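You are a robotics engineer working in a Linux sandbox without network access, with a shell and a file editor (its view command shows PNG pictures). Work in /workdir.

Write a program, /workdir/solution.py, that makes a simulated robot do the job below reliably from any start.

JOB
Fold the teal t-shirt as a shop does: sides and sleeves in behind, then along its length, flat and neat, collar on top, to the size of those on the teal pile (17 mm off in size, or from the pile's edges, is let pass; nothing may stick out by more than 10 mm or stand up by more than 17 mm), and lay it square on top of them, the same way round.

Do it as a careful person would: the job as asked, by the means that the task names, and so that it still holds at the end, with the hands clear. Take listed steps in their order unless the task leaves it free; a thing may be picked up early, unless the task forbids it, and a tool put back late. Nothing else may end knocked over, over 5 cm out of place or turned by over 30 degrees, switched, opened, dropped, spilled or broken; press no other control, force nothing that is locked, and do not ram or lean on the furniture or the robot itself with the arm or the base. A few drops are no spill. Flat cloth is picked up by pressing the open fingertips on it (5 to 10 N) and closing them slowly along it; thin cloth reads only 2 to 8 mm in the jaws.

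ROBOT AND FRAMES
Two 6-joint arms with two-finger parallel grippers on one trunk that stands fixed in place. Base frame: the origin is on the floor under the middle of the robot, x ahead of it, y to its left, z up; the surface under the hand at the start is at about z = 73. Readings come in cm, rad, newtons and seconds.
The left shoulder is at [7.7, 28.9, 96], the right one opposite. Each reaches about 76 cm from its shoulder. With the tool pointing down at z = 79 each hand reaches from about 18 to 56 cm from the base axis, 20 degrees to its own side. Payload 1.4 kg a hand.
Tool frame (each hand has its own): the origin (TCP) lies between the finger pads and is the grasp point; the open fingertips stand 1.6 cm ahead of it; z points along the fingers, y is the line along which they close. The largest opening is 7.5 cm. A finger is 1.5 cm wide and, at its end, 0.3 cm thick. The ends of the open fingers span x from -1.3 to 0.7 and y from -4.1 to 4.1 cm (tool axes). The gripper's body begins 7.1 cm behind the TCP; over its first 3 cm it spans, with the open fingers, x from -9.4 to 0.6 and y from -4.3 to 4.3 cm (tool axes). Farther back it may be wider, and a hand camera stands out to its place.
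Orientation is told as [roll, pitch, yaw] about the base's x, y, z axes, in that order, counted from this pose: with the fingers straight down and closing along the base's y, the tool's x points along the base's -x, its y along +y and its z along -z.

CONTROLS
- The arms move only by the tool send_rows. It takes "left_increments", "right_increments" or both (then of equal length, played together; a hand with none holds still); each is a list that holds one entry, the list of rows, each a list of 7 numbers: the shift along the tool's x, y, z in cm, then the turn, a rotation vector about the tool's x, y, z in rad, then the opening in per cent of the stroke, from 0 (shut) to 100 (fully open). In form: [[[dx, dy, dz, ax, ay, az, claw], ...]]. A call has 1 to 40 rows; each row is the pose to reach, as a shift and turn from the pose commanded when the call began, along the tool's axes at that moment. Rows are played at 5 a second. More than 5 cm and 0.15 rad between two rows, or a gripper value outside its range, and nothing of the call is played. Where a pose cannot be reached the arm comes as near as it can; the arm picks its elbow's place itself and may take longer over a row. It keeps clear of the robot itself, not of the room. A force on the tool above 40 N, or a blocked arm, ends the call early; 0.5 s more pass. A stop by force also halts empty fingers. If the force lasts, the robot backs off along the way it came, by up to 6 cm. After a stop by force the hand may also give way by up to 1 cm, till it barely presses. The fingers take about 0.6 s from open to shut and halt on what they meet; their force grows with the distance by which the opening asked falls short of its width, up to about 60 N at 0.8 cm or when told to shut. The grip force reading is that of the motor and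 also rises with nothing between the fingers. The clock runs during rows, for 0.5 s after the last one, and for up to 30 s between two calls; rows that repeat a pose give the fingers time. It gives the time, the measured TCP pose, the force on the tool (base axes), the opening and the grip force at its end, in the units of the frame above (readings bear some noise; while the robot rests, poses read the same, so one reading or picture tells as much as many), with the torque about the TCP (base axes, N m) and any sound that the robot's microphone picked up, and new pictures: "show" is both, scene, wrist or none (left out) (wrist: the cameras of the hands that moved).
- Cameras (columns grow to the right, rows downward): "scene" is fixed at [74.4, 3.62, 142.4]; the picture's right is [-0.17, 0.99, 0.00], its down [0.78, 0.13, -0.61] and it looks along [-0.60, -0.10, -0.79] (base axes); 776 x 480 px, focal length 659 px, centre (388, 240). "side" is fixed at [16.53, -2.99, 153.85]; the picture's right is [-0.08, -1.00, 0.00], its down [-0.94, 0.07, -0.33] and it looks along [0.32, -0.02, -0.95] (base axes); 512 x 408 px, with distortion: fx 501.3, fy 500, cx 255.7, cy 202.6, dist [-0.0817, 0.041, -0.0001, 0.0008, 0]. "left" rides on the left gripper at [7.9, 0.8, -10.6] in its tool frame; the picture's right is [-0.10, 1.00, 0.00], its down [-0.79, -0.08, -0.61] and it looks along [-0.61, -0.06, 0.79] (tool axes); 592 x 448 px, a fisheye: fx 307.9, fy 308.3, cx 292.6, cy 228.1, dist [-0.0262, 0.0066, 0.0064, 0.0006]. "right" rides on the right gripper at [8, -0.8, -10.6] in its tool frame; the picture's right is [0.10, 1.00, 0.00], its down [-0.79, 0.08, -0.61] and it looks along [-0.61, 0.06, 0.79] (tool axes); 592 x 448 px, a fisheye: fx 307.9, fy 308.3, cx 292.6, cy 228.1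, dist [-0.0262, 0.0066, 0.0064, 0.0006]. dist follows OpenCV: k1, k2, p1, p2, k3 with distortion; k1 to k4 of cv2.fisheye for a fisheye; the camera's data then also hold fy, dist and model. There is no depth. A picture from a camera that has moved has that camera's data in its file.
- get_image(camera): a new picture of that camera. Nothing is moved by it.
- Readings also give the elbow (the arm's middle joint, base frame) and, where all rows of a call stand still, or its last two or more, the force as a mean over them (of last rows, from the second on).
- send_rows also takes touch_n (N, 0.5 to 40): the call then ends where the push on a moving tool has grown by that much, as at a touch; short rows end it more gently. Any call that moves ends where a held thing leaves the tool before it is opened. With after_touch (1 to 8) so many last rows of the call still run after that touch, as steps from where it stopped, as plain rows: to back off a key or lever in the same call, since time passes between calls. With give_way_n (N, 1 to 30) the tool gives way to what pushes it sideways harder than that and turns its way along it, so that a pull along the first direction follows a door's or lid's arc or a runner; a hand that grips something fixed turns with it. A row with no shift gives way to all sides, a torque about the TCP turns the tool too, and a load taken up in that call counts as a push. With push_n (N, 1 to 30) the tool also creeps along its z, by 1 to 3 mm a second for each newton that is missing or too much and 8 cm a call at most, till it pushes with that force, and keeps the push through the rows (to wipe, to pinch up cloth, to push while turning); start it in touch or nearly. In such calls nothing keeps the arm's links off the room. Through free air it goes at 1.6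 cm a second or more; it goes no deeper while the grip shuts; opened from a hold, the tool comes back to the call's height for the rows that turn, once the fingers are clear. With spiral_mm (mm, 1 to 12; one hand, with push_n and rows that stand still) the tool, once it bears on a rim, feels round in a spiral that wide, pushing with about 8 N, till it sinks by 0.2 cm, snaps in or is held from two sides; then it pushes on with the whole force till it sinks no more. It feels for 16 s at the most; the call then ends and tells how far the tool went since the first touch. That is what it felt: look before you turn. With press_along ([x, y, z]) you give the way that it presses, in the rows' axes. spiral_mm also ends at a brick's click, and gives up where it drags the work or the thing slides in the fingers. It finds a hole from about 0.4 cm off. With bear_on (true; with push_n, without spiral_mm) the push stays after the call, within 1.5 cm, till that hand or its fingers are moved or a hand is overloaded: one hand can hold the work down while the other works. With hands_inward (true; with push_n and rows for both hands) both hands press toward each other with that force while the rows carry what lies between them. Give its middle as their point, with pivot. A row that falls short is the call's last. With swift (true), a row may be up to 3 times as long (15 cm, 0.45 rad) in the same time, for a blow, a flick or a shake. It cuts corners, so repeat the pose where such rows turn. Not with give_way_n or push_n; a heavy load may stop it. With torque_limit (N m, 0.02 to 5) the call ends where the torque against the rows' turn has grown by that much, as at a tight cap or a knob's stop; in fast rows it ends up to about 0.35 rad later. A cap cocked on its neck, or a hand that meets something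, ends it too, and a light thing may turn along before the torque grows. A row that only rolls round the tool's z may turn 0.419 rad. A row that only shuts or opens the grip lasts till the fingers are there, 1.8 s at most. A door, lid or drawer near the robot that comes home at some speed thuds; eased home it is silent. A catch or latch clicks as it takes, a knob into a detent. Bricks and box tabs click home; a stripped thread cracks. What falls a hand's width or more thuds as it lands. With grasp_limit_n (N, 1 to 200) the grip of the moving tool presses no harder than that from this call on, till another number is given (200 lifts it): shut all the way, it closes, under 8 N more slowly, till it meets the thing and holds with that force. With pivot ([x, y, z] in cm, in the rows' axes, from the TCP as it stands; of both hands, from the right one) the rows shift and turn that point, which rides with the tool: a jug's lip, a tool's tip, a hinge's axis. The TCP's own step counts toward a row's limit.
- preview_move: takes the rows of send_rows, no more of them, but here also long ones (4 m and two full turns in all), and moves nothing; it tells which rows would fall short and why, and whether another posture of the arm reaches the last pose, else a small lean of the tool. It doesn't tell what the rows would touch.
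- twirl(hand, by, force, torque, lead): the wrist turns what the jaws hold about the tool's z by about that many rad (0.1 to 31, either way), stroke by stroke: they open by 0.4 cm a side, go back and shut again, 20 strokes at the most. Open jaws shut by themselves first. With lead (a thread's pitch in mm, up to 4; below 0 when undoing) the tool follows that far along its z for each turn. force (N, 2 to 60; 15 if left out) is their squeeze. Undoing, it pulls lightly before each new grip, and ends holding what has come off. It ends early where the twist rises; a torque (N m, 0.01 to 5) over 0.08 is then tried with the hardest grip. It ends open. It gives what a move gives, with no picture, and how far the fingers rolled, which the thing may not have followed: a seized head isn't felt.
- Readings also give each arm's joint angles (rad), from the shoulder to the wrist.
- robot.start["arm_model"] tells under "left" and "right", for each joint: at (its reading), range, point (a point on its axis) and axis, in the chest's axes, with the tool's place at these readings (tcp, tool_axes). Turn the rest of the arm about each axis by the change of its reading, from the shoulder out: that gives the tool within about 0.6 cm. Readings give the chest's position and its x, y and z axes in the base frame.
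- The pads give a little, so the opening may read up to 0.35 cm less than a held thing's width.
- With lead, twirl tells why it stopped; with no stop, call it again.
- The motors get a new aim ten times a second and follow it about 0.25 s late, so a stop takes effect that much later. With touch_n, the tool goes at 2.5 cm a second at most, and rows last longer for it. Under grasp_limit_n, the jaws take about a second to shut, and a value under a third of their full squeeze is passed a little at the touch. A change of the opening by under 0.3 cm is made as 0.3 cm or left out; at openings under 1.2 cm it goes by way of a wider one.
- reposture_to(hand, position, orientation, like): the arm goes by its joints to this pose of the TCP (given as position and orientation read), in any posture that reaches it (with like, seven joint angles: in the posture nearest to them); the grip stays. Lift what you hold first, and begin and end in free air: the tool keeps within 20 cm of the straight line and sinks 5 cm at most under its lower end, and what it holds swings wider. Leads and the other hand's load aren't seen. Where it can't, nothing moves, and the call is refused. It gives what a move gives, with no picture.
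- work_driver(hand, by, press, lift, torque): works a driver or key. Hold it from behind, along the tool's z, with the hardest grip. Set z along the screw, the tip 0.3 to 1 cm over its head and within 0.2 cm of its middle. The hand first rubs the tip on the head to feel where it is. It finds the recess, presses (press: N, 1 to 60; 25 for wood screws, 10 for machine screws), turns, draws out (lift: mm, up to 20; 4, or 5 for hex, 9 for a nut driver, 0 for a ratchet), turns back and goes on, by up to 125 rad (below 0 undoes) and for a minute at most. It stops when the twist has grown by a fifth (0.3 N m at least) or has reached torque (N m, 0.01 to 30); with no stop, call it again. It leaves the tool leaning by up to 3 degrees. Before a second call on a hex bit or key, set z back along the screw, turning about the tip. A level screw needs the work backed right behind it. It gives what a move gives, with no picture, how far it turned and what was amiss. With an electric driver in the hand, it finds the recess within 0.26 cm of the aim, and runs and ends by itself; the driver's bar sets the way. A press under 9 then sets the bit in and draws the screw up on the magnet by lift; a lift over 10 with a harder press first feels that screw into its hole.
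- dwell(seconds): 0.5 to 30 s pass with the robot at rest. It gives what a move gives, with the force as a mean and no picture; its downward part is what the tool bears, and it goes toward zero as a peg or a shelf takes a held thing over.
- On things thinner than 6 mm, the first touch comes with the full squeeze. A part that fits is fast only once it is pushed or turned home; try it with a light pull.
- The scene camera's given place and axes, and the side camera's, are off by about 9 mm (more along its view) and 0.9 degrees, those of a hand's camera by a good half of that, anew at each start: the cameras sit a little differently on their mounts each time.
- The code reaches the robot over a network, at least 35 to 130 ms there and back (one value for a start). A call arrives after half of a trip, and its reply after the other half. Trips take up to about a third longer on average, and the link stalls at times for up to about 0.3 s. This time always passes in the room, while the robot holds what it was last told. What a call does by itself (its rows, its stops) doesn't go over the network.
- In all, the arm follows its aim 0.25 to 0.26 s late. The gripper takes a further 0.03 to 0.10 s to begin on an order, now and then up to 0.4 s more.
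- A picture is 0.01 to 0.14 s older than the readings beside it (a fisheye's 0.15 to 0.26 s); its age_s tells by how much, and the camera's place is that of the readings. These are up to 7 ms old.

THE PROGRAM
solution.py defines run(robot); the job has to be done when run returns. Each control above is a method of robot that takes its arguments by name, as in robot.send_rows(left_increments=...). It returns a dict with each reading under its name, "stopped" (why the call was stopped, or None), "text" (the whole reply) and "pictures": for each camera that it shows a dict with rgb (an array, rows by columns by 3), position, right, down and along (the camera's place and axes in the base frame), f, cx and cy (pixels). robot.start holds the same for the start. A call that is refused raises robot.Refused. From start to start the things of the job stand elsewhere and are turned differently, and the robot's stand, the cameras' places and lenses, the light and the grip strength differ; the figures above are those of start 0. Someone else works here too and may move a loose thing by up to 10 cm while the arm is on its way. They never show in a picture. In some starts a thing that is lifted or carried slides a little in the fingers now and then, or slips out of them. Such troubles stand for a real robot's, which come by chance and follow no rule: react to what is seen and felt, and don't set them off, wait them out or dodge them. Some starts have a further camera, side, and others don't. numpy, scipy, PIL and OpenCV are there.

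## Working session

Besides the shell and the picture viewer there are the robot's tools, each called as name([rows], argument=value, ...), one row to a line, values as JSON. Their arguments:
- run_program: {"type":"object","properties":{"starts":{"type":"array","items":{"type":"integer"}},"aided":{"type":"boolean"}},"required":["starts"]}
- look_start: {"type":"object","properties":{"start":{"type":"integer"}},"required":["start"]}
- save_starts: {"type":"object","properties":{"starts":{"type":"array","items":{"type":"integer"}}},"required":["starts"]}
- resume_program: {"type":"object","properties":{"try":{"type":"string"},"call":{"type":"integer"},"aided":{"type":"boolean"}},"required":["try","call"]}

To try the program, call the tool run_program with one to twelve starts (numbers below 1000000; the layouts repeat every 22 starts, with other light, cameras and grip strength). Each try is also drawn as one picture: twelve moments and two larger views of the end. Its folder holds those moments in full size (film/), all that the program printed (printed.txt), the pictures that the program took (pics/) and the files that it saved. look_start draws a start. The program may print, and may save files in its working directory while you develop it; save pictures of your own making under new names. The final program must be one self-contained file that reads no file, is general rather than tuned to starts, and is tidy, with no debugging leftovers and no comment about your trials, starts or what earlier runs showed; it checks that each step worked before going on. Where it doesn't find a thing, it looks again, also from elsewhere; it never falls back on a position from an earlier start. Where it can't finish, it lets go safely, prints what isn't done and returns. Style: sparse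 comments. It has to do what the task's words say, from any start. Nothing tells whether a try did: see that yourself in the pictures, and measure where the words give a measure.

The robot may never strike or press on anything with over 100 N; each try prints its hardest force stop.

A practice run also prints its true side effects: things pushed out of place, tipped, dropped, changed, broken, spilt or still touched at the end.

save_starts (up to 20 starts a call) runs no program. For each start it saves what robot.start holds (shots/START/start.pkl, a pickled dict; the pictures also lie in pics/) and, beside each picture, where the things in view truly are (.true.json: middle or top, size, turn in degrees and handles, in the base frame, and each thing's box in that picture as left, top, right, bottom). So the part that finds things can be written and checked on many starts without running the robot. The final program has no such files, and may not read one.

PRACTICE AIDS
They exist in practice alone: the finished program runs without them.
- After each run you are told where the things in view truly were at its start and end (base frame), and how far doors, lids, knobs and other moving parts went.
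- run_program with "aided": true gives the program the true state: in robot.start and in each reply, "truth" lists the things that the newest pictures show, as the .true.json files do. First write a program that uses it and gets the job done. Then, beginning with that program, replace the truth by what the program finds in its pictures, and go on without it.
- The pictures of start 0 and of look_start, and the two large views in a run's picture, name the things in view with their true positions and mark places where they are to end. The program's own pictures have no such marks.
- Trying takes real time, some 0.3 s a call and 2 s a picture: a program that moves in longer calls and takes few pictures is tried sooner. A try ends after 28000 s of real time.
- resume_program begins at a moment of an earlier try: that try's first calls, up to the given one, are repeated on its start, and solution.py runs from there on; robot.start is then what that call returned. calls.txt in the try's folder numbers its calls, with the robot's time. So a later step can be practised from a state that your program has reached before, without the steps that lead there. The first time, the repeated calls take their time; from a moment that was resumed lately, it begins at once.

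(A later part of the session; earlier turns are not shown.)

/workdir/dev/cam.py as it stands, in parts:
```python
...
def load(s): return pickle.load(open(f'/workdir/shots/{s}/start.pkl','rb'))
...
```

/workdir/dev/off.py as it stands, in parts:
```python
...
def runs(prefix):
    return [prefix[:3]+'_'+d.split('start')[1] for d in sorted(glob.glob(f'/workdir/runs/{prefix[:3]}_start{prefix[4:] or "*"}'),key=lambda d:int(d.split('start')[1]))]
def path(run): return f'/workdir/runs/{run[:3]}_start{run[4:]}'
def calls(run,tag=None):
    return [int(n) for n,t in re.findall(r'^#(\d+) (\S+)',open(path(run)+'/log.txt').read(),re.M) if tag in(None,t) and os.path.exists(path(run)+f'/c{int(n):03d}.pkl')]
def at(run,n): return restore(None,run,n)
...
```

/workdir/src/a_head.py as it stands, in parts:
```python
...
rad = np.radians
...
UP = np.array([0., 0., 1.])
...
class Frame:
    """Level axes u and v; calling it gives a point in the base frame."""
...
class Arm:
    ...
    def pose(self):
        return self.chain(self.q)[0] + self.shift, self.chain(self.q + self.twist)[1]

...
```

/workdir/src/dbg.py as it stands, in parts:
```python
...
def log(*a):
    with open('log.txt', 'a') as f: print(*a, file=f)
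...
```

View /workdir/runs/024_start0/film.png

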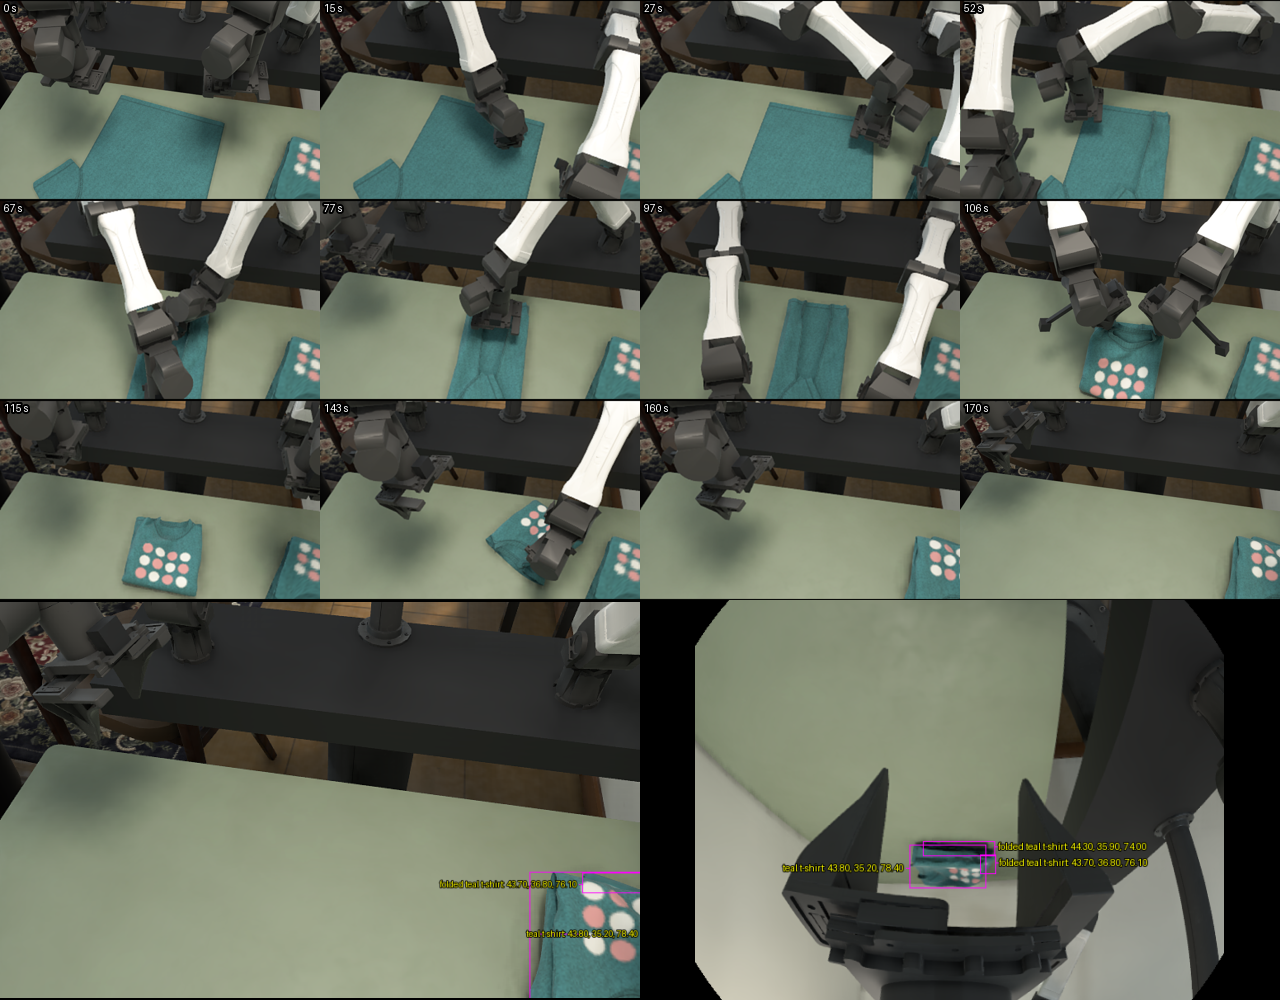

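```bash
cd /workdir; sed -n '/^near/,$p' runs/024_start0/log.txt | cut -c1-230 | grep -v "    T " ; python3 dev/pp.py 5 384 024_0 fold_back:0/lr,snap:0/lr,fold_back:1/l,fold_back:2/lr,fold_back:3/ls,fold_back:4/lsr,go_home:-1/lr,hover:3/l,hover:4/l,snap:1/lr,tow:0/lr,tow:1/lr,tow:2/lr,tow:3/lr,hover:5/l,hover:6/l,hover:7/l,hover:8/l
```

```text
near 3.743399556479659 6.499551923068427
#24 slide1 t=74.5 real=335  
    l [31.2   0.8  77.08] err [-0.85  0.72 -0.22] [ 1.3  1.  -0.4] F [0.2, -0.2, 1.3] w 7.45 g 0.1
    r [ 32.02 -30.23  95.09] err [ 0.02 -0.23  0.09] [-0.3 -0.4 -0.2] F [6.8, 1.8, 3.7] w 7.49 g 0.0
#25 slide1 t=77.3 real=354  
    l [28.42 -0.04 73.69] err [ 0.72 -0.14  0.39] [-0.7 -1.5 -0. ] F [6.9, -4.5, 3.2] w 7.45 g 0.4
#26 slide1 t=78.5 real=364  
    l [28.18 -0.45 79.4 ] err [ 0.48 -0.55  0.1 ] [-0.8 -1.2  0.3] F [1.3, 0.6, -3.6] w 7.45 g 0.1
#27 go_home t=81.1 real=369  
    l [34.99 22.46 99.  ] err [-0.01  0.46 -0.  ] [0.4 0.4 0.5] F [-6.4, 1.0, -4.3] w 4.33 g 0.0
    r [ 34.9  -21.7   98.77] err [-0.1   0.3  -0.23] [0.4 0.8 0.1] F [-5.1, -2.6, -3.7] w 3.88 g 0.1
  FIT look strip [22.18 -0.24 73.  ] 0.9 cpu 0.03
      view [0.14 0.14 0.15] [-0.1  0.4  1.3] agree 0.95
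      view [-0.14 -0.14 -0.02] [-0.4 -0.3  0. ] agree 0.96
      du [ 0.4  0.5 -0.  -0.  -0.   0.6  0.  -0.1 -0.  -0.  -0.  -0.1 -0.1 -0.1  0.   0.  -0.   0.8]
      dv [ 0.  -0.5 -0.3 -0.6 -0.8 -0.9  0.  -0.   0.   0.  -0.   0.   0.1  0.3  0.4  0.6  0.2 -0.1]
      neck err [-0.06  0.16] corners [[0.7, -3.9], [0.8, 4.2], [33.6, -2.8], [33.9, 4.8]]
lean {'left': 36, 'right': 34} [63.99  8.07 73.  ] [63.65 -7.71 73.  ]
#28 fold_back t=84.7 real=375  
    l [64.48  8.26 77.56] err [0.48 0.19 0.56] [ 0.3 -0.7  1.2] F [-17.0, 4.3, 0.9] w 4.62 g 0.1
    r [64.   -7.79 77.01] err [ 0.35 -0.09  0.01] [-0.5 -0.2 -1.1] F [-13.9, -4.8, 1.2] w 4.58 g 0.0
  FIT aim strip [22.67 -0.21 73.  ] 1.1 cpu 0.05
      view [0.18 0.27 0.31] [-0.   0.4  1.9] agree 0.97
      view [-0.05 -0.12 -0.17] [-0.1 -0.9  0.4] agree 0.97
      view [ 0.03  0.3  -0.66] [ 0.8 -0.1  1.4] agree 0.84
      view [-0.17 -0.45 -0.87] [-1.1  0.9 -0.6] agree 0.8
      du [ 0.2  0.3 -0.  -0.   0.   0.8  0.1 -0.  -0.1 -0.  -0.1 -0.1 -0.   0.2  0.   0.   0.   0.7]
      dv [ 0.  -0.6 -0.3 -0.5 -0.6 -0.5  0.   0.1  0.1  0.  -0.  -0.1  0.   0.5  0.5  0.6  0.2 -0.2]
      neck err [0.43 0.36] corners [[0.2, -3.9], [0.3, 4.2], [33.1, -2.9], [33.4, 4.6]]
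#29 pinch t=87.5 real=390  
    l [64.7   8.66 73.64] err [ 0.11  0.02 -0.35] [-0.1 -2.4  0.4] F [-0.2, -0.3, 9.0] w 4.6 g 0.1
    r [64.33 -7.2  74.  ] err [-0.07  0.16  0.03] [ 0.7 -2.4 -0.8] F [-1.5, -1.3, 9.7] w 4.56 g 0.1
#30 pinch t=97.0 real=507  
    l [64.71  8.26 73.55] err [ 0.12 -0.38 -0.24] [-0.6 -2.7 -0.3] F [-8.8, 3.2, 8.0] w 0.25 g 8.9
    r [64.25 -6.45 73.62] err [-0.15  0.91 -0.15] [ 2.4 -1.9 -0. ] F [-7.4, -2.5, 8.5] w 0.29 g 9.0
#31 pinch t=98.5 real=530  
    l [62.51  7.03 74.07] err [-0.5   0.07 -0.73] [ 0.1  0.7 -0.5] F [14.8, -3.7, -3.1] w 0.23 g 7.5
    r [62.69 -5.63 74.23] err [-0.05  0.15 -0.54] [0.3 0.3 0.1] F [10.6, 1.9, -3.8] w 0.27 g 8.7
#32 snap t=99.5 real=545  
    l [62.62  6.92 74.54] err [-0.39 -0.05 -0.25] [-0.1  0.6  0.2] F [-13.2, 5.5, 0.3] w 0.23 g 8.4
    r [62.25 -5.79 74.56] err [-0.48 -0.02 -0.21] [0.  0.9 0.1] F [14.2, 3.6, -3.6] w 0.27 g 8.8
#33 fold_back t=102.2 real=601  
    l [61.83  7.08 88.07] err [-0.18 -0.35 -0.86] [-0.4  0.7 -0.5] F [13.9, -4.6, -1.1] w 0.19 g 5.9
    r [61.64 -6.04 88.09] err [-0.3   0.26 -0.82] [0.3 0.8 0.6] F [12.4, 3.7, -1.1] w 0.27 g 8.5
#34 fold_back t=104.1 real=630  
    l [50.93  7.3  89.11] err [-0.21  0.16 -0.39] [ 0.5  0.5 -0.3] F [12.5, -3.9, 0.3] w 0.19 g 5.4
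    r [51.28 -6.78 89.15] err [ 0.04 -0.19 -0.35] [-0.5  0.7  0. ] F [13.6, 4.5, 1.1] w 0.27 g 8.1
  FIT fold_back strip [30.77 -2.42 73.  ] 1.1 cpu 0.03
      view [ 0.07 -0.01  0.01] [-1.   1.  -0.4] agree 0.84
      view [-0.07  0.01  0.06] [ 0.5 -1.2  0.7] agree 0.93
      du [ 0.2 -0.4 -0.  -0.   0.   0.   0.   0.   0.   0.   0.   0.   0.   0.   0.  -0.  -0.  -0.1]
      dv [-0.  -0.1  0.  -0.4  0.   0.   0.   0.   0.   0.   0.   0.   0.   0.   0.  -0.   0.4  0.3]
      neck err [21.37 -1.57] corners [[0.8, -3.8], [0.9, 4.3], [20.0, -3.4], [18.7, -3.7]]
slide 7.90617805054214
#35 fold_back t=106.2 real=660  
    l [38.76  6.95 83.52] err [-0.39  0.15 -0.17] [0.5 0.7 0.4] F [8.4, -3.6, -0.4] w 0.19 g 5.7
    r [38.98 -6.87 83.42] err [-0.45  0.05 -0.21] [-0.6  0.9 -0.5] F [9.6, 3.1, -1.8] w 0.27 g 8.4
#36 fold_back t=107.8 real=683  
    l [30.88  6.53 76.52] err [-0.92 -0.08  0.02] [-0.2  1.2 -0.1] F [3.7, -0.8, 0.4] w 0.19 g 5.2
    r [31.45 -7.13 76.51] err [-0.73 -0.02  0.01] [0.  1.3 0.1] F [4.5, 1.8, -0.5] w 0.27 g 8.5
#37 fold_back t=110.2 real=708  
    l [30.85 10.29 81.71] err [ 0.16 -0.29  0.21] [-0.4 -0.9  0.2] F [-0.9, -1.3, -3.1] w 2.03 g 0.0
    r [ 31.27 -10.8   81.69] err [-0.01  0.34  0.19] [ 0.4 -0.4  0.4] F [-0.8, 0.2, -4.9] w 1.99 g 0.2
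#38 go_home t=115.0 real=718  
    l [34.76 21.92 98.87] err [-0.24 -0.08 -0.13] [-0.3  0.9 -0.1] F [-8.4, 0.8, -5.9] w 0.0 g 45.9
    r [ 34.66 -22.06  98.9 ] err [-0.34 -0.06 -0.1 ] [0.4 1.1 0.1] F [-8.1, -2.2, -4.6] w 0.0 g 45.9
  FIT look packet [74.31 -0.71 73.  ] 182.2 cpu 0.03
      view [ 0.04  0.08 -0.05] [ 0.6 -0.2 -0.1] agree 0.88
      view [-0.04 -0.08 -0.01] [-0.5 -0.2  0.5] agree 0.84
      du [ 1.5  1.9 -0.   1.  -0.1 -0.  -0.1  0.1 -0.2 -0.1 -0.   0.9  0.   1.6]
      dv [-0.   0.3  0.4  0.5 -0.   0.   0.  -0.  -0.1  0.   0.1 -0.6 -0.6 -0.4]
      neck err [-0.32 -1.48] corners [[43.4, 3.9], [43.4, -4.3], [32.8, 2.9], [28.2, 3.9]]
#39 slide1 t=120.2 real=727  
    l [39.75 -1.69 77.29] err [-0.53  0.26 -0.31] [ 0.9  1.  -0.1] F [1.3, -1.2, 2.5] w 7.39 g 0.0
    r [ 32.11 -30.2   95.22] err [ 0.11 -0.2   0.22] [-0.3 -0.3 -0.1] F [6.5, 1.5, 2.5] w 7.5 g 0.0
#40 slide1 t=127.5 real=820  
    l [35.72 11.08 74.14] err [ 1.46 -0.57  0.54] [-1.  -3.1 -0.4] F [5.8, -3.4, 4.9] w 7.39 g 0.0
#41 slide1 t=128.6 real=837  
    l [35.03 11.41 79.8 ] err [ 0.78 -0.25  0.2 ] [-0.4 -1.4  0.3] F [-0.3, -1.1, -4.0] w 7.39 g 0.0
#42 tow t=131.2 real=841  
    r [ 43.71 -15.83  94.74] err [-0.06 -0.22 -0.26] [-0.5  0.3 -1.4] F [-8.7, -3.5, -4.1] w 7.5 g 0.1
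#43 hover t=133.6 real=845  
    l [35.05 13.66 93.38] err [-0.1  -0.33  0.18] [-0.7 -0.2 -0.2] F [-0.9, 0.4, -4.3] w 4.6 g 0.1
#44 hover t=135.4 real=849  
    l [36.73 18.79 79.9 ] err [-0.22  0.14 -0.3 ] [0.4 0.5 0. ] F [0.0, -0.5, 2.6] w 4.6 g 0.1
  FIT tow packet [ 7.97 31.66 73.  ] -36.2 cpu 0.02
      view [0.02 0.25 0.15] [0.8 0.1 0.3] agree 0.88
      view [-0.02 -0.25 -0.56] [ 1.1 -0.3 -0.3] agree 0.83
      du [ 0.  -0.1  0.   0.6  0.2 -0.1  0.1 -0.  -0.2 -0.   0.   0.2 -0.   0.2]
      dv [ 0.  -0.3 -1.2 -2.2  0.2  0.1 -0.  -0.  -0.   0.   0.  -2.5 -2.   0.4]
      neck err [1.29 0.64] corners [[43.5, 3.9], [43.3, -4.4], [32.5, 2.9], [27.8, 3.9]]
beside [ -0.13 -27.38] -21.77046548734347 half 9.813912483448405 length 23.222632734548824
#45 tow t=136.8 real=851  
    l [39.65 17.3  77.94] err [ 0.36  0.08 -0.06] [ 0.4 -1.2  1.1] F [-8.3, 2.4, 0.9] w 4.6 g 0.0
#46 pinch t=139.3 real=875  
    l [39.02 17.35 73.31] err [-0.27  0.13 -0.26] [ 0.2  0.3 -0.5] F [0.2, -0.9, 10.3] w 4.6 g 0.0
#47 pinch t=141.8 real=906  
    l [38.06 15.91 73.59] err [0.3  0.34 0.37] [-0.1 -0.6 -0.1] F [7.6, 0.8, 8.1] w 1.46 g 5.5
#48 pinch t=143.4 real=925  
    l [37.65 15.68 74.42] err [-0.11  0.11  0.2 ] [-0.  -0.   0.1] F [2.4, 0.1, -2.4] w 0.68 g 51.1
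#49 snap t=144.3 real=944  
    l [37.61 15.61 74.41] err [-0.14  0.04  0.2 ] [0.  0.1 0.1] F [-6.4, 2.9, 2.5] w 0.68 g 51.2
    r [ 43.89 -15.66  95.21] err [ 0.12 -0.05  0.21] [-0.1 -0.2  0.1] F [-5.8, -1.9, -3.5] w 7.5 g 0.0
R1 [ 0.15 -0.52 -0.84]
#50 tow t=146.7 real=974  
    l [39.31 22.98 81.18] err [ 0.01  0.44 -0.32] [ 1.3 -0.1 -0.3] F [8.2, 0.3, -2.9] w 0.67 g 50.5
    r [ 43.9  -15.57  95.09] err [0.14 0.04 0.09] [-0.  -0.3  0.1] F [3.9, 0.7, 3.0] w 7.5 g 0.2
#51 tow t=148.3 real=997  
    l [41.02 29.57 81.29] err [ 0.22  0.43 -0.21] [ 1.2 -0.6 -0. ] F [-7.5, -3.5, -0.1] w 0.67 g 50.3
    r [ 43.81 -15.6   95.01] err [0.04 0.01 0.01] [-0.1 -0.1  0.1] F [3.3, 0.1, 3.0] w 7.5 g 0.0
#52 tow t=149.9 real=1017  
    l [43.11 35.54 80.61] err [0.07 0.22 0.02] [ 0.9 -0.5 -0.3] F [-8.7, -5.1, 0.6] w 0.67 g 50.7
    r [ 43.59 -15.76  94.73] err [-0.18 -0.15 -0.27] [-0.3  0.4 -0.1] F [3.9, 1.2, 1.4] w 7.5 g 0.1
#53 tow t=151.7 real=1038  
    l [45.67 42.41 79.13] err [-0.19 -0.26  0.13] [ 0.   0.2 -0.2] F [-9.5, -7.6, 1.4] w 0.67 g 50.2
    r [ 43.6  -15.67  94.81] err [-0.17 -0.06 -0.19] [-0.2  0.3 -0.1] F [-6.2, -1.7, -5.3] w 7.5 g 0.0
#54 tow t=154.8 real=1054  
    l [47.03 46.29 87.85] err [-0.27 -0.11 -0.15] [ 0.7 -1.3  1.3] F [11.6, 7.3, 1.3] w 2.47 g 0.1
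#55 hover t=156.5 real=1057  
    l [43.8  35.86 96.28] err [ 0.03 -0.53  0.08] [-0.6  0.1 -0.5] F [8.1, 1.5, 2.0] w 7.5 g 0.1
#56 hover t=158.3 real=1059  
    l [36.48 29.17 89.12] err [-0.32 -0.26 -0.08] [-0.1  0.2 -0.1] F [7.7, 0.6, 1.5] w 7.5 g 0.0
#57 hover t=160.4 real=1062  
    l [43.2  46.42 89.25] err [-0.06  0.2   0.05] [ 0.7 -0.1  0.4] F [-9.9, -4.5, -1.0] w 7.5 g 0.1
#58 snap t=161.4 real=1064  
    r [ 43.71 -15.67  94.93] err [-0.05 -0.06 -0.07] [-0.   0.2 -0.2] F [-5.1, -2.0, -3.9] w 7.5 g 0.0
REL centre [0.6, -1.6, 1.2] corners [[-9.3, 5.0, 0.7], [-6.7, -12.7, 0.9], [12.5, -8.1, -2.5], [8.0, 10.0, 0.3]] neck [10.8, 0.7, 0.7] hem [[10.3, 6.5, 1.1], [12.4, -3.8, 0.3]] top 4.1
#59 slide1 t=163.0 real=1065  
    l [42.95 35.84 81.6 ] err [-0.82 -0.55 -0.2 ] [-0.7  1.8 -0.4] F [-0.8, -0.7, 2.4] w 7.5 g 0.1
    r [ 31.88 -30.1   95.46] err [-0.12 -0.1   0.46] [-0.5 -0.5 -1.5] F [5.4, 0.4, 2.5] w 7.5 g 0.1
#60 slide1 t=165.6 real=1080  
    l [43.91 37.13 77.86] err [-0.39 -0.66  0.06] [-0.4  1.  -0.3] F [-8.2, -3.1, 3.6] w 7.2 g 0.2
#61 slide1 t=166.7 real=1087  
    l [44.92 37.91 84.01] err [0.61 0.12 0.21] [-0.1 -1.2  0.6] F [1.5, -1.5, -3.2] w 7.2 g 0.0
#62 hover t=168.5 real=1091  
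    l [43.41 36.35 96.54] err [-0.36 -0.04  0.34] [ 0.5 -0.  -0.1] F [-0.4, -0.1, -4.7] w 7.5 g 0.1
#63 snap t=169.5 real=1093  
    r [ 31.88 -30.09  94.68] err [-0.12 -0.09 -0.32] [-0.2  0.8  0.2] F [-0.4, 1.2, 2.5] w 7.5 g 0.0
REL centre [0.6, -1.5, 1.2] corners [[-9.3, 5.0, 0.7], [-6.5, -12.7, 1.3], [12.5, -8.1, -2.5], [8.1, 10.1, 0.2]] neck [10.8, 0.8, 0.7] hem [[10.3, 6.6, 1.1], [12.3, -3.7, 0.3]] top 4.2
```

View /workdir/dev/m.png

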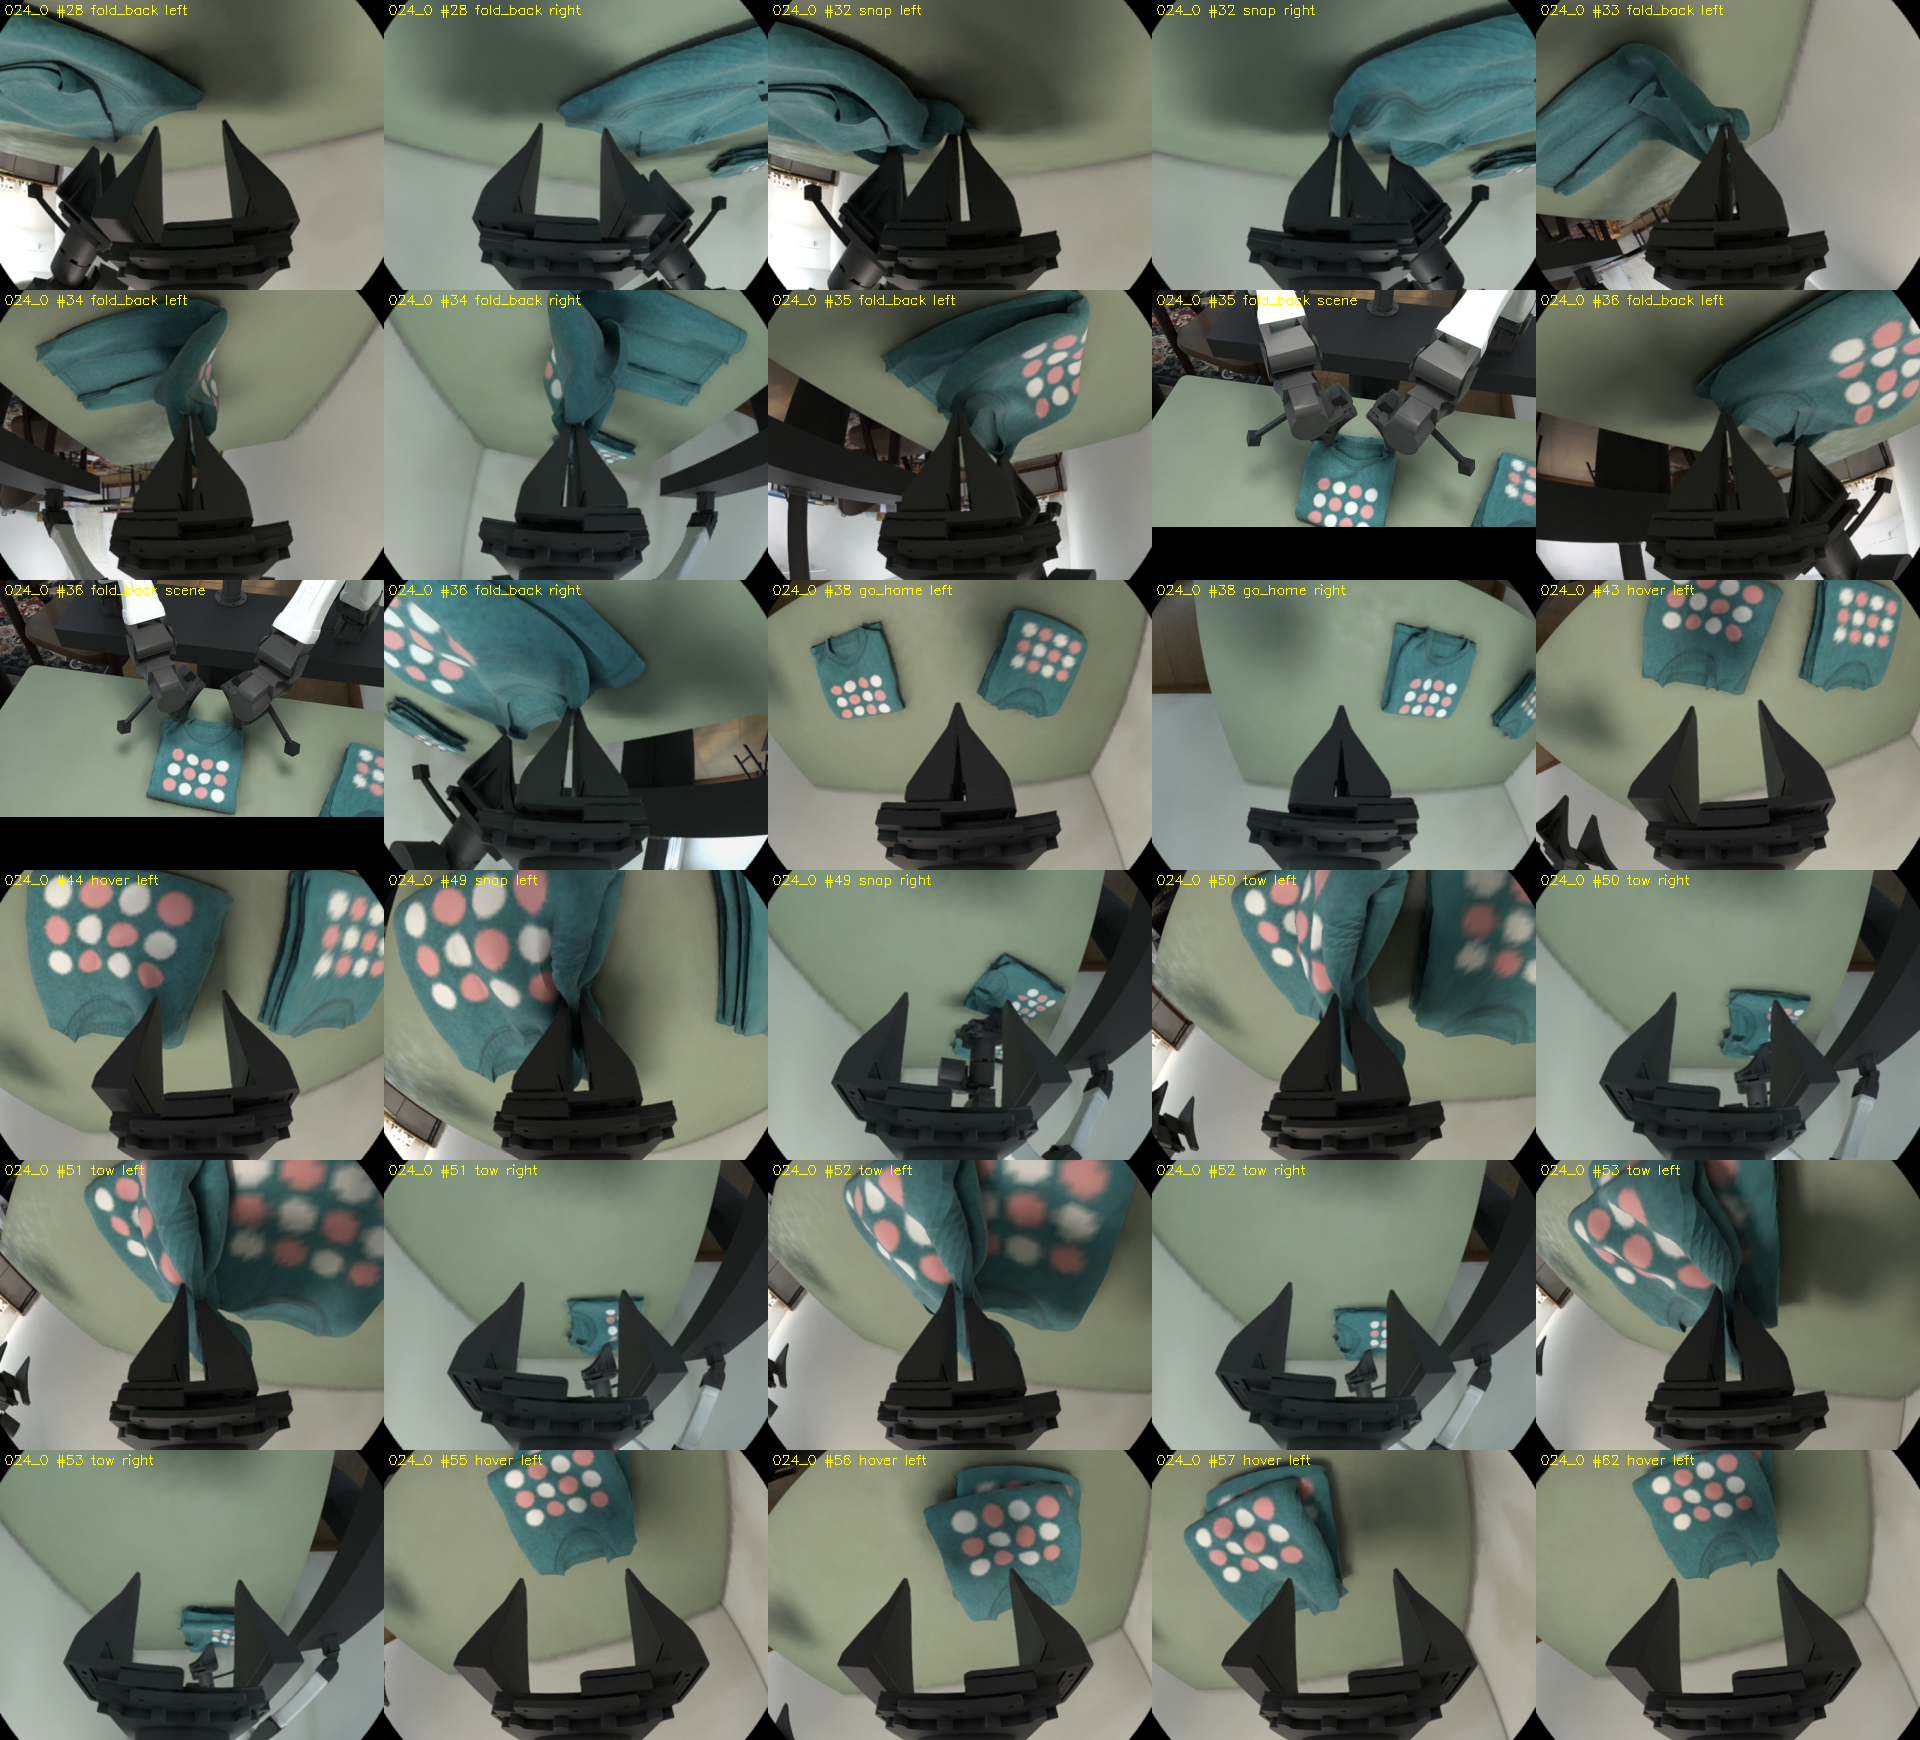

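```bash
cd /workdir; grep -A6 "FIT survey2" runs/024_start{0,25,129,184,207}/log.txt | grep -E "FIT|view|true" | cut -c1-150; cat > dev/t14.py <<'E'
exec(open('/workdir/dev/off.py').read())
for run in runs(sys.argv[1]):
    ns=calls(run); k=calls(run,'go_home')
    if not k or not calls(run,'tow'): continue
    print(run, open(path(run)+'/log.txt').readline().strip())
    for n in ns:
        if n<k[-1]: continue
        d=pickle.load(open(path(run)+f'/c{n:03d}.pkl','rb')); t=d['truth']['teal t-shirt']; p=d['truth']['folded teal t-shirt']; Q=Frame((*p['centre'][:2],77.2),rad(p['yaw']+90))
        f=lambda x:((np.array(x)-Q.o)@np.c_[Q.u,Q.v,UP]); c=f(t['centre']); nk=f(t['neck']); hem=f(t['own_corners'][:2]); J=at(run,n); tip=f(J.hands['left'].pose()[0])
        print('  ',n,d['tag'],'c',c.round(1),'neck ang',np.degrees(np.arctan2(*(nk-c)[1::-1])).round(1),'hem ang',np.degrees(np.arctan2(*(hem.mean(0)-c)[1::-1])).round(1),'neck',nk.round(1),'tip',tip.round(1),'top',round(t['top_z']-77.2,1))
E
python3 dev/t14.py 024; python3 dev/pp.py 4 480 024_25,024_129,024_184,024_207 go_home:-1/lr,fold_back:0/lr; for r in 25 129 184 207; do sed -n '/^near/,$p' runs/024_start$r/log.txt | grep -E -A8 "FIT|^near" | grep -v -E "    T |^#|File|    [lr] " | cut -c1-170 | head -20; done
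```

```text
runs/024_start0/log.txt:  FIT survey2 print [43.77 36.39 77.2 ] -21.0 cpu 0.14
runs/024_start0/log.txt-      view [0.01 0.04 0.21] [0.5 0.4 0.6] agree 0.42
runs/024_start0/log.txt-      view [0.05 0.1  0.3 ] [-1.   0.7  0. ] agree 0.75
runs/024_start0/log.txt-      view [-0.05 -0.13  0.13] [-0.7  0.2 -0.8] agree 0.42
runs/024_start0/log.txt-      pile true in fit [-0.21  0.36] 3.0
runs/024_start25/log.txt:  FIT survey2 print [32.49 31.71 77.2 ] 8.8 cpu 0.15
runs/024_start25/log.txt-      view [0.03 0.09 0.38] [ 0.6  0.8 -0.2] agree 0.67
runs/024_start25/log.txt-      view [-0.09 -0.01  0.19] [-1.2  1.5  0. ] agree 0.92
runs/024_start25/log.txt-      view [ 0.06 -0.09  0.21] [-0.7  0.4 -0.4] agree 0.67
runs/024_start25/log.txt-      pile true in fit [-0.44  0.36] -0.8
runs/024_start129/log.txt:  FIT survey2 print [34.09 48.73 77.2 ] 29.8 cpu 0.15
runs/024_start129/log.txt-      view [0.12 0.03 0.35] [-0.6 -1.9 -0. ] agree 0.67
runs/024_start129/log.txt-      view [-0.06  0.02  0.32] [-1.3 -1.2  0.1] agree 0.92
runs/024_start129/log.txt-      view [-0.07 -0.05  0.2 ] [-1.3 -2.  -0.3] agree 0.67
runs/024_start129/log.txt-      pile true in fit [0.16 0.45] 1.2
runs/024_start184/log.txt:  FIT survey2 print [38.84 29.96 77.2 ] 5.8 cpu 0.14
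runs/024_start184/log.txt-      view [ 0.03 -0.04  0.31] [-2.   0.2 -0.2] agree 0.58
runs/024_start184/log.txt-      view [-0.1  -0.02  0.32] [-2.4  0.5 -0.2] agree 0.92
runs/024_start184/log.txt-      view [0.06 0.06 0.3 ] [-1.9 -0.3  0.5] agree 0.58
runs/024_start184/log.txt-      pile true in fit [0.09 0.34] 1.2
runs/024_start207/log.txt:  FIT survey2 print [30.62 43.59 77.2 ] 4.4 cpu 0.14
runs/024_start207/log.txt-      view [0.15 0.01 0.39] [-1.1 -1.9  0.6] agree 0.58
runs/024_start207/log.txt-      view [-0.08  0.1   0.39] [-1.6 -1.2 -0.2] agree 0.83
runs/024_start207/log.txt-      view [-0.06 -0.1   0.22] [-1.3 -1.1 -0.9] agree 0.58
runs/024_start207/log.txt-      pile true in fit [0.28 1.29] 0.6
024_0 45 130 (4.5, 8.5, -5)
   38 go_home c [ 10.2 -37.3  -2.8] neck ang -166.9 hem ang -159.9 neck [ -0.1 -39.7  -3.4] tip [ -3.9 -16.9  21.7] top 0.5
   43 hover c [ -1.9 -26.2  -2.9] neck ang -23.9 hem ang -18.5 neck [  7.8 -30.5  -3.6] tip [ -1.1 -24.7  16.2] top 0.1
   44 hover c [ -1.9 -26.2  -2.9] neck ang -23.9 hem ang -18.5 neck [  7.8 -30.5  -3.6] tip [ -1.1 -19.3   2.7] top 0.1
   49 snap c [ -1.9 -26.4  -2.9] neck ang -22.4 hem ang -19.5 neck [  7.8 -30.4  -3.6] tip [  0.8 -22.   -2.8] top 0.4
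   50 tow c [ -0.3 -18.9  -0.6] neck ang 4.5 hem ang 10.6 neck [ 10.  -18.1   0.1] tip [  0.1 -14.5   4. ] top 7.2
   51 tow c [  0.3 -12.7  -0.3] neck ang 14.0 hem ang 19.3 neck [ 10.1 -10.3   0.6] tip [-0.3 -7.7  4.1] top 7.6
   52 tow c [ 0.2 -7.9  0.5] neck ang 11.8 hem ang 17.2 neck [10.1 -5.9  1.3] tip [-0.2 -1.4  3.4] top 7.0
   53 tow c [ 0.6 -1.6  1.3] neck ang 13.6 hem ang 15.7 neck [10.7  0.8  0.8] tip [0.1 5.9 1.9] top 5.6
   55 hover c [ 0.6 -1.6  1.2] neck ang 12.5 hem ang 15.4 neck [10.8  0.7  0.7] tip [ 0.4 -0.9 19.1] top 4.1
   56 hover c [ 0.6 -1.6  1.2] neck ang 12.5 hem ang 15.4 neck [10.8  0.7  0.7] tip [-4.5 -9.5 11.9] top 4.1
   57 hover c [ 0.6 -1.6  1.2] neck ang 12.5 hem ang 15.4 neck [10.8  0.7  0.7] tip [-3.4  9.  12.1] top 4.1
   58 snap c [ 0.6 -1.6  1.2] neck ang 12.5 hem ang 15.4 neck [10.8  0.7  0.7] tip [-3.5  9.1 12. ] top 4.1
   62 hover c [ 0.6 -1.5  1.2] neck ang 12.5 hem ang 15.4 neck [10.8  0.8  0.7] tip [-0.1 -0.5 19.3] top 4.2
   63 snap c [ 0.6 -1.5  1.2] neck ang 12.5 hem ang 15.4 neck [10.8  0.8  0.7] tip [-0.2 -0.5 19.3] top 4.2
near 3.434411728143246 6.31683027643491
--
  FIT look strip [22.45  3.12 73.  ] -8.9 cpu 0.04
      view [-0.04  0.06  0.06] [-0.  -0.1 -0.1] agree 0.97
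      view [ 0.04 -0.06  0.06] [ 0.6  0.3 -0.3] agree 0.96
      du [ 0.3  0.5 -0.  -0.   0.   0.2  0.  -0.   0.  -0.  -0.1 -0.1 -0.   0.   0.  -0.  -0.   0.6]
      dv [ 0.  -1.  -0.6 -0.1  0.2  0.4  0.   0.  -0.  -0.  -0.  -0.1  0.   0.6  0.4  0.3  0.1  0.2]
      neck err [ 0.4 -0.2] corners [[0.6, -3.5], [1.0, 2.6], [34.4, -3.0], [32.4, 4.6]]
lean {'left': 42, 'right': 32} [64.9   5.31 73.  ] [ 62.15 -11.12  73.  ]
--
  FIT aim strip [21.99  3.19 73.  ] -9.3 cpu 0.07
      view [-0.12  0.1   0.09] [-0.   0.2 -0.5] agree 0.96
      view [ 0.04 -0.1   0.19] [ 0.6  0.8 -0.1] agree 0.96
      view [ 0.02  0.15 -0.71] [ 3.5 -0.5 -0. ] agree 0.3
      view [ 0.06 -0.16  0.11] [ 0.4  1.4 -0.6] agree 0.88
      du [ 0.4  0.6 -0.  -0.  -0.   0.2 -0.  -0.1  0.   0.  -0.1 -0.1 -0.   0.2  0.  -0.  -0.   0.7]
      dv [ 0.  -0.9 -0.5  0.   0.3  0.6  0.   0.1 -0.  -0.  -0.1 -0.1  0.   0.8  0.6  0.4  0.2  0.2]
      neck err [-0.12 -0.43] corners [[1.1, -3.5], [1.4, 2.6], [34.9, -2.8], [32.9, 4.8]]
Traceback (most recent call last):
near 4.632405598080638 6.481372385015597
--
  FIT look strip [22.56 -1.38 73.  ] 4.5 cpu 0.03
      view [0.09 0.14 0.12] [-0.3 -0.2  0.4] agree 0.97
      view [-0.09 -0.14  0.07] [-0.  -1.   0.4] agree 0.98
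      du [ 0.9  1.3 -0.  -0.  -0.   0.6  0.1 -0.  -0.1 -0.1 -0.1 -0.1 -0.1 -0.2 -0.  -0.   0.   0.2]
      dv [-0.  -1.7 -1.6 -0.3 -0.4 -0.6  0.   0.1  0.   0.  -0.  -0.   0.1 -0.3 -0.   0.2  0.6  1.4]
      neck err [0.99 0.21] corners [[0.2, -2.4], [0.5, 8.1], [32.0, -1.8], [34.0, 3.4]]
lean {'left': 40, 'right': 42} [63.5  10.01 73.  ] [64.16 -7.02 73.  ]
--
  FIT aim strip [21.64 -1.51 73.  ] 4.9 cpu 0.05
      view [-0.04  0.34  0.21] [-0.6  0.8  0.3] agree 0.97
      view [-0.33 -0.3   0.08] [ 0.1 -0.5  1.2] agree 0.98
      view [ 0.35  0.13 -0.  ] [0.7 1.  1.2] agree 0.77
      view [ 0.01 -0.16 -0.79] [-3.8 -2.2  0.4] agree 0.16
      du [ 1.1  1.5 -0.  -0.  -0.   0.6  0.1 -0.  -0.1 -0.  -0.1 -0.1 -0.1 -0.2 -0.  -0.   0.   0.4]
      dv [ 0.  -1.6 -1.7 -0.3 -0.4 -0.6  0.   0.   0.1  0.  -0.  -0.   0.1 -0.2 -0.   0.1  0.5  1.3]
      neck err [0.13 0.48] corners [[1.2, -2.4], [1.5, 8.1], [32.9, -2.0], [35.0, 3.3]]
Traceback (most recent call last):
near 3.8152117044798786 6.494157404882419
--
  FIT look strip [23.26 -0.69 73.  ] 1.7 cpu 0.03
      view [0.03 0.07 0.05] [0.2 0.2 0.2] agree 0.96
      view [-0.03 -0.07  0.02] [ 0.2 -0.2  0.1] agree 0.96
      du [ 0.3  0.2 -0.  -0.  -0.   0.3  0.  -0.   0.  -0.  -0.   0.  -0.1 -0.6  0.  -0.   0.   0.3]
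      dv [ 0.  -1.1 -0.7 -0.7 -0.4 -0.2  0.  -0.   0.  -0.  -0.   0.   0.  -0.4  0.6  0.7  0.5  0.4]
      neck err [ 0.73 -0.09] corners [[0.2, -3.5], [0.4, 1.7], [32.4, -0.7], [34.6, 3.9]]
lean {'left': 40, 'right': 42} [64.44  9.04 73.  ] [64.21 -8.42 73.  ]
--
  FIT aim strip [23.07 -0.53 73.  ] 1.0 cpu 0.05
      view [0.07 0.11 0.15] [ 0.1  0.2 -0.2] agree 0.97
      view [-0.11 -0.24  0.02] [ 0.4  0.1 -0.2] agree 0.97
      view [ 0.05  0.03 -0.18] [ 0.8 -0.   0.7] agree 0.78
      view [-0.01  0.1   0.64] [ 3.4  0.4 -0. ] agree 0.42
      du [ 0.4  0.2 -0.  -0.   0.   0.3  0.1 -0.  -0.  -0.  -0.   0.  -0.1 -0.7  0.  -0.  -0.   0.4]
      dv [ 0.  -1.2 -0.8 -0.7 -0.4 -0.1  0.   0.   0.  -0.  -0.   0.   0.1 -0.4  0.6  0.6  0.4  0.3]
      neck err [ 0.55 -0.44] corners [[0.5, -3.7], [0.6, 1.5], [32.6, -0.5], [34.7, 4.1]]
Traceback (most recent call last):
near 4.782009841618262 6.490947219051815
--
  FIT look strip [21.97  0.73 73.  ] 1.4 cpu 0.03
      view [-0.01  0.07  0.01] [-0.2  0.  -0.3] agree 0.95
      view [ 0.01 -0.07  0.11] [ 0.  -0.4  0.2] agree 0.98
      du [ 0.3  0.6 -0.  -0.   0.   0.3  0.1 -0.1 -0.   0.  -0.1 -0.1 -0.   0.  -0.   0.   0.   0.7]
      dv [-0.  -0.4 -0.4 -0.9 -0.7 -0.8  0.1  0.   0.  -0.  -0.  -0.   0.  -0.3  0.1  0.3  0.4  0.5]
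      neck err [0.53 0.1 ] corners [[0.3, -2.9], [0.0, 3.7], [31.9, -0.5], [34.3, 3.5]]
lean {'left': 38, 'right': 34} [63.47  9.5  73.  ] [63.62 -6.87 73.  ]
--
  FIT aim strip [21.96  0.61 73.  ] 1.9 cpu 0.04
      view [-0.14  0.26  0.08] [-0.3  0.2  0.1] agree 0.97
      view [ 0.12 -0.16  0.13] [ 0.2 -0.4  0.7] agree 0.98
      view [0.42 0.06 0.38] [-0.1 -0.1  1.1] agree 0.73
      view [-0.4  -0.16 -1.13] [-2.6  2.  -0.7] agree 0.73
      du [ 0.3  0.5 -0.  -0.   0.   0.4  0.1 -0.1 -0.   0.   0.  -0.1 -0.1 -0.  -0.   0.   0.   0.6]
      dv [-0.  -0.3 -0.3 -0.8 -0.6 -0.7  0.  -0.   0.1 -0.   0.  -0.   0.  -0.4  0.1  0.3  0.4  0.5]
      neck err [0.51 0.39] corners [[0.2, -2.8], [0.1, 3.8], [31.9, -0.7], [34.4, 3.3]]
```

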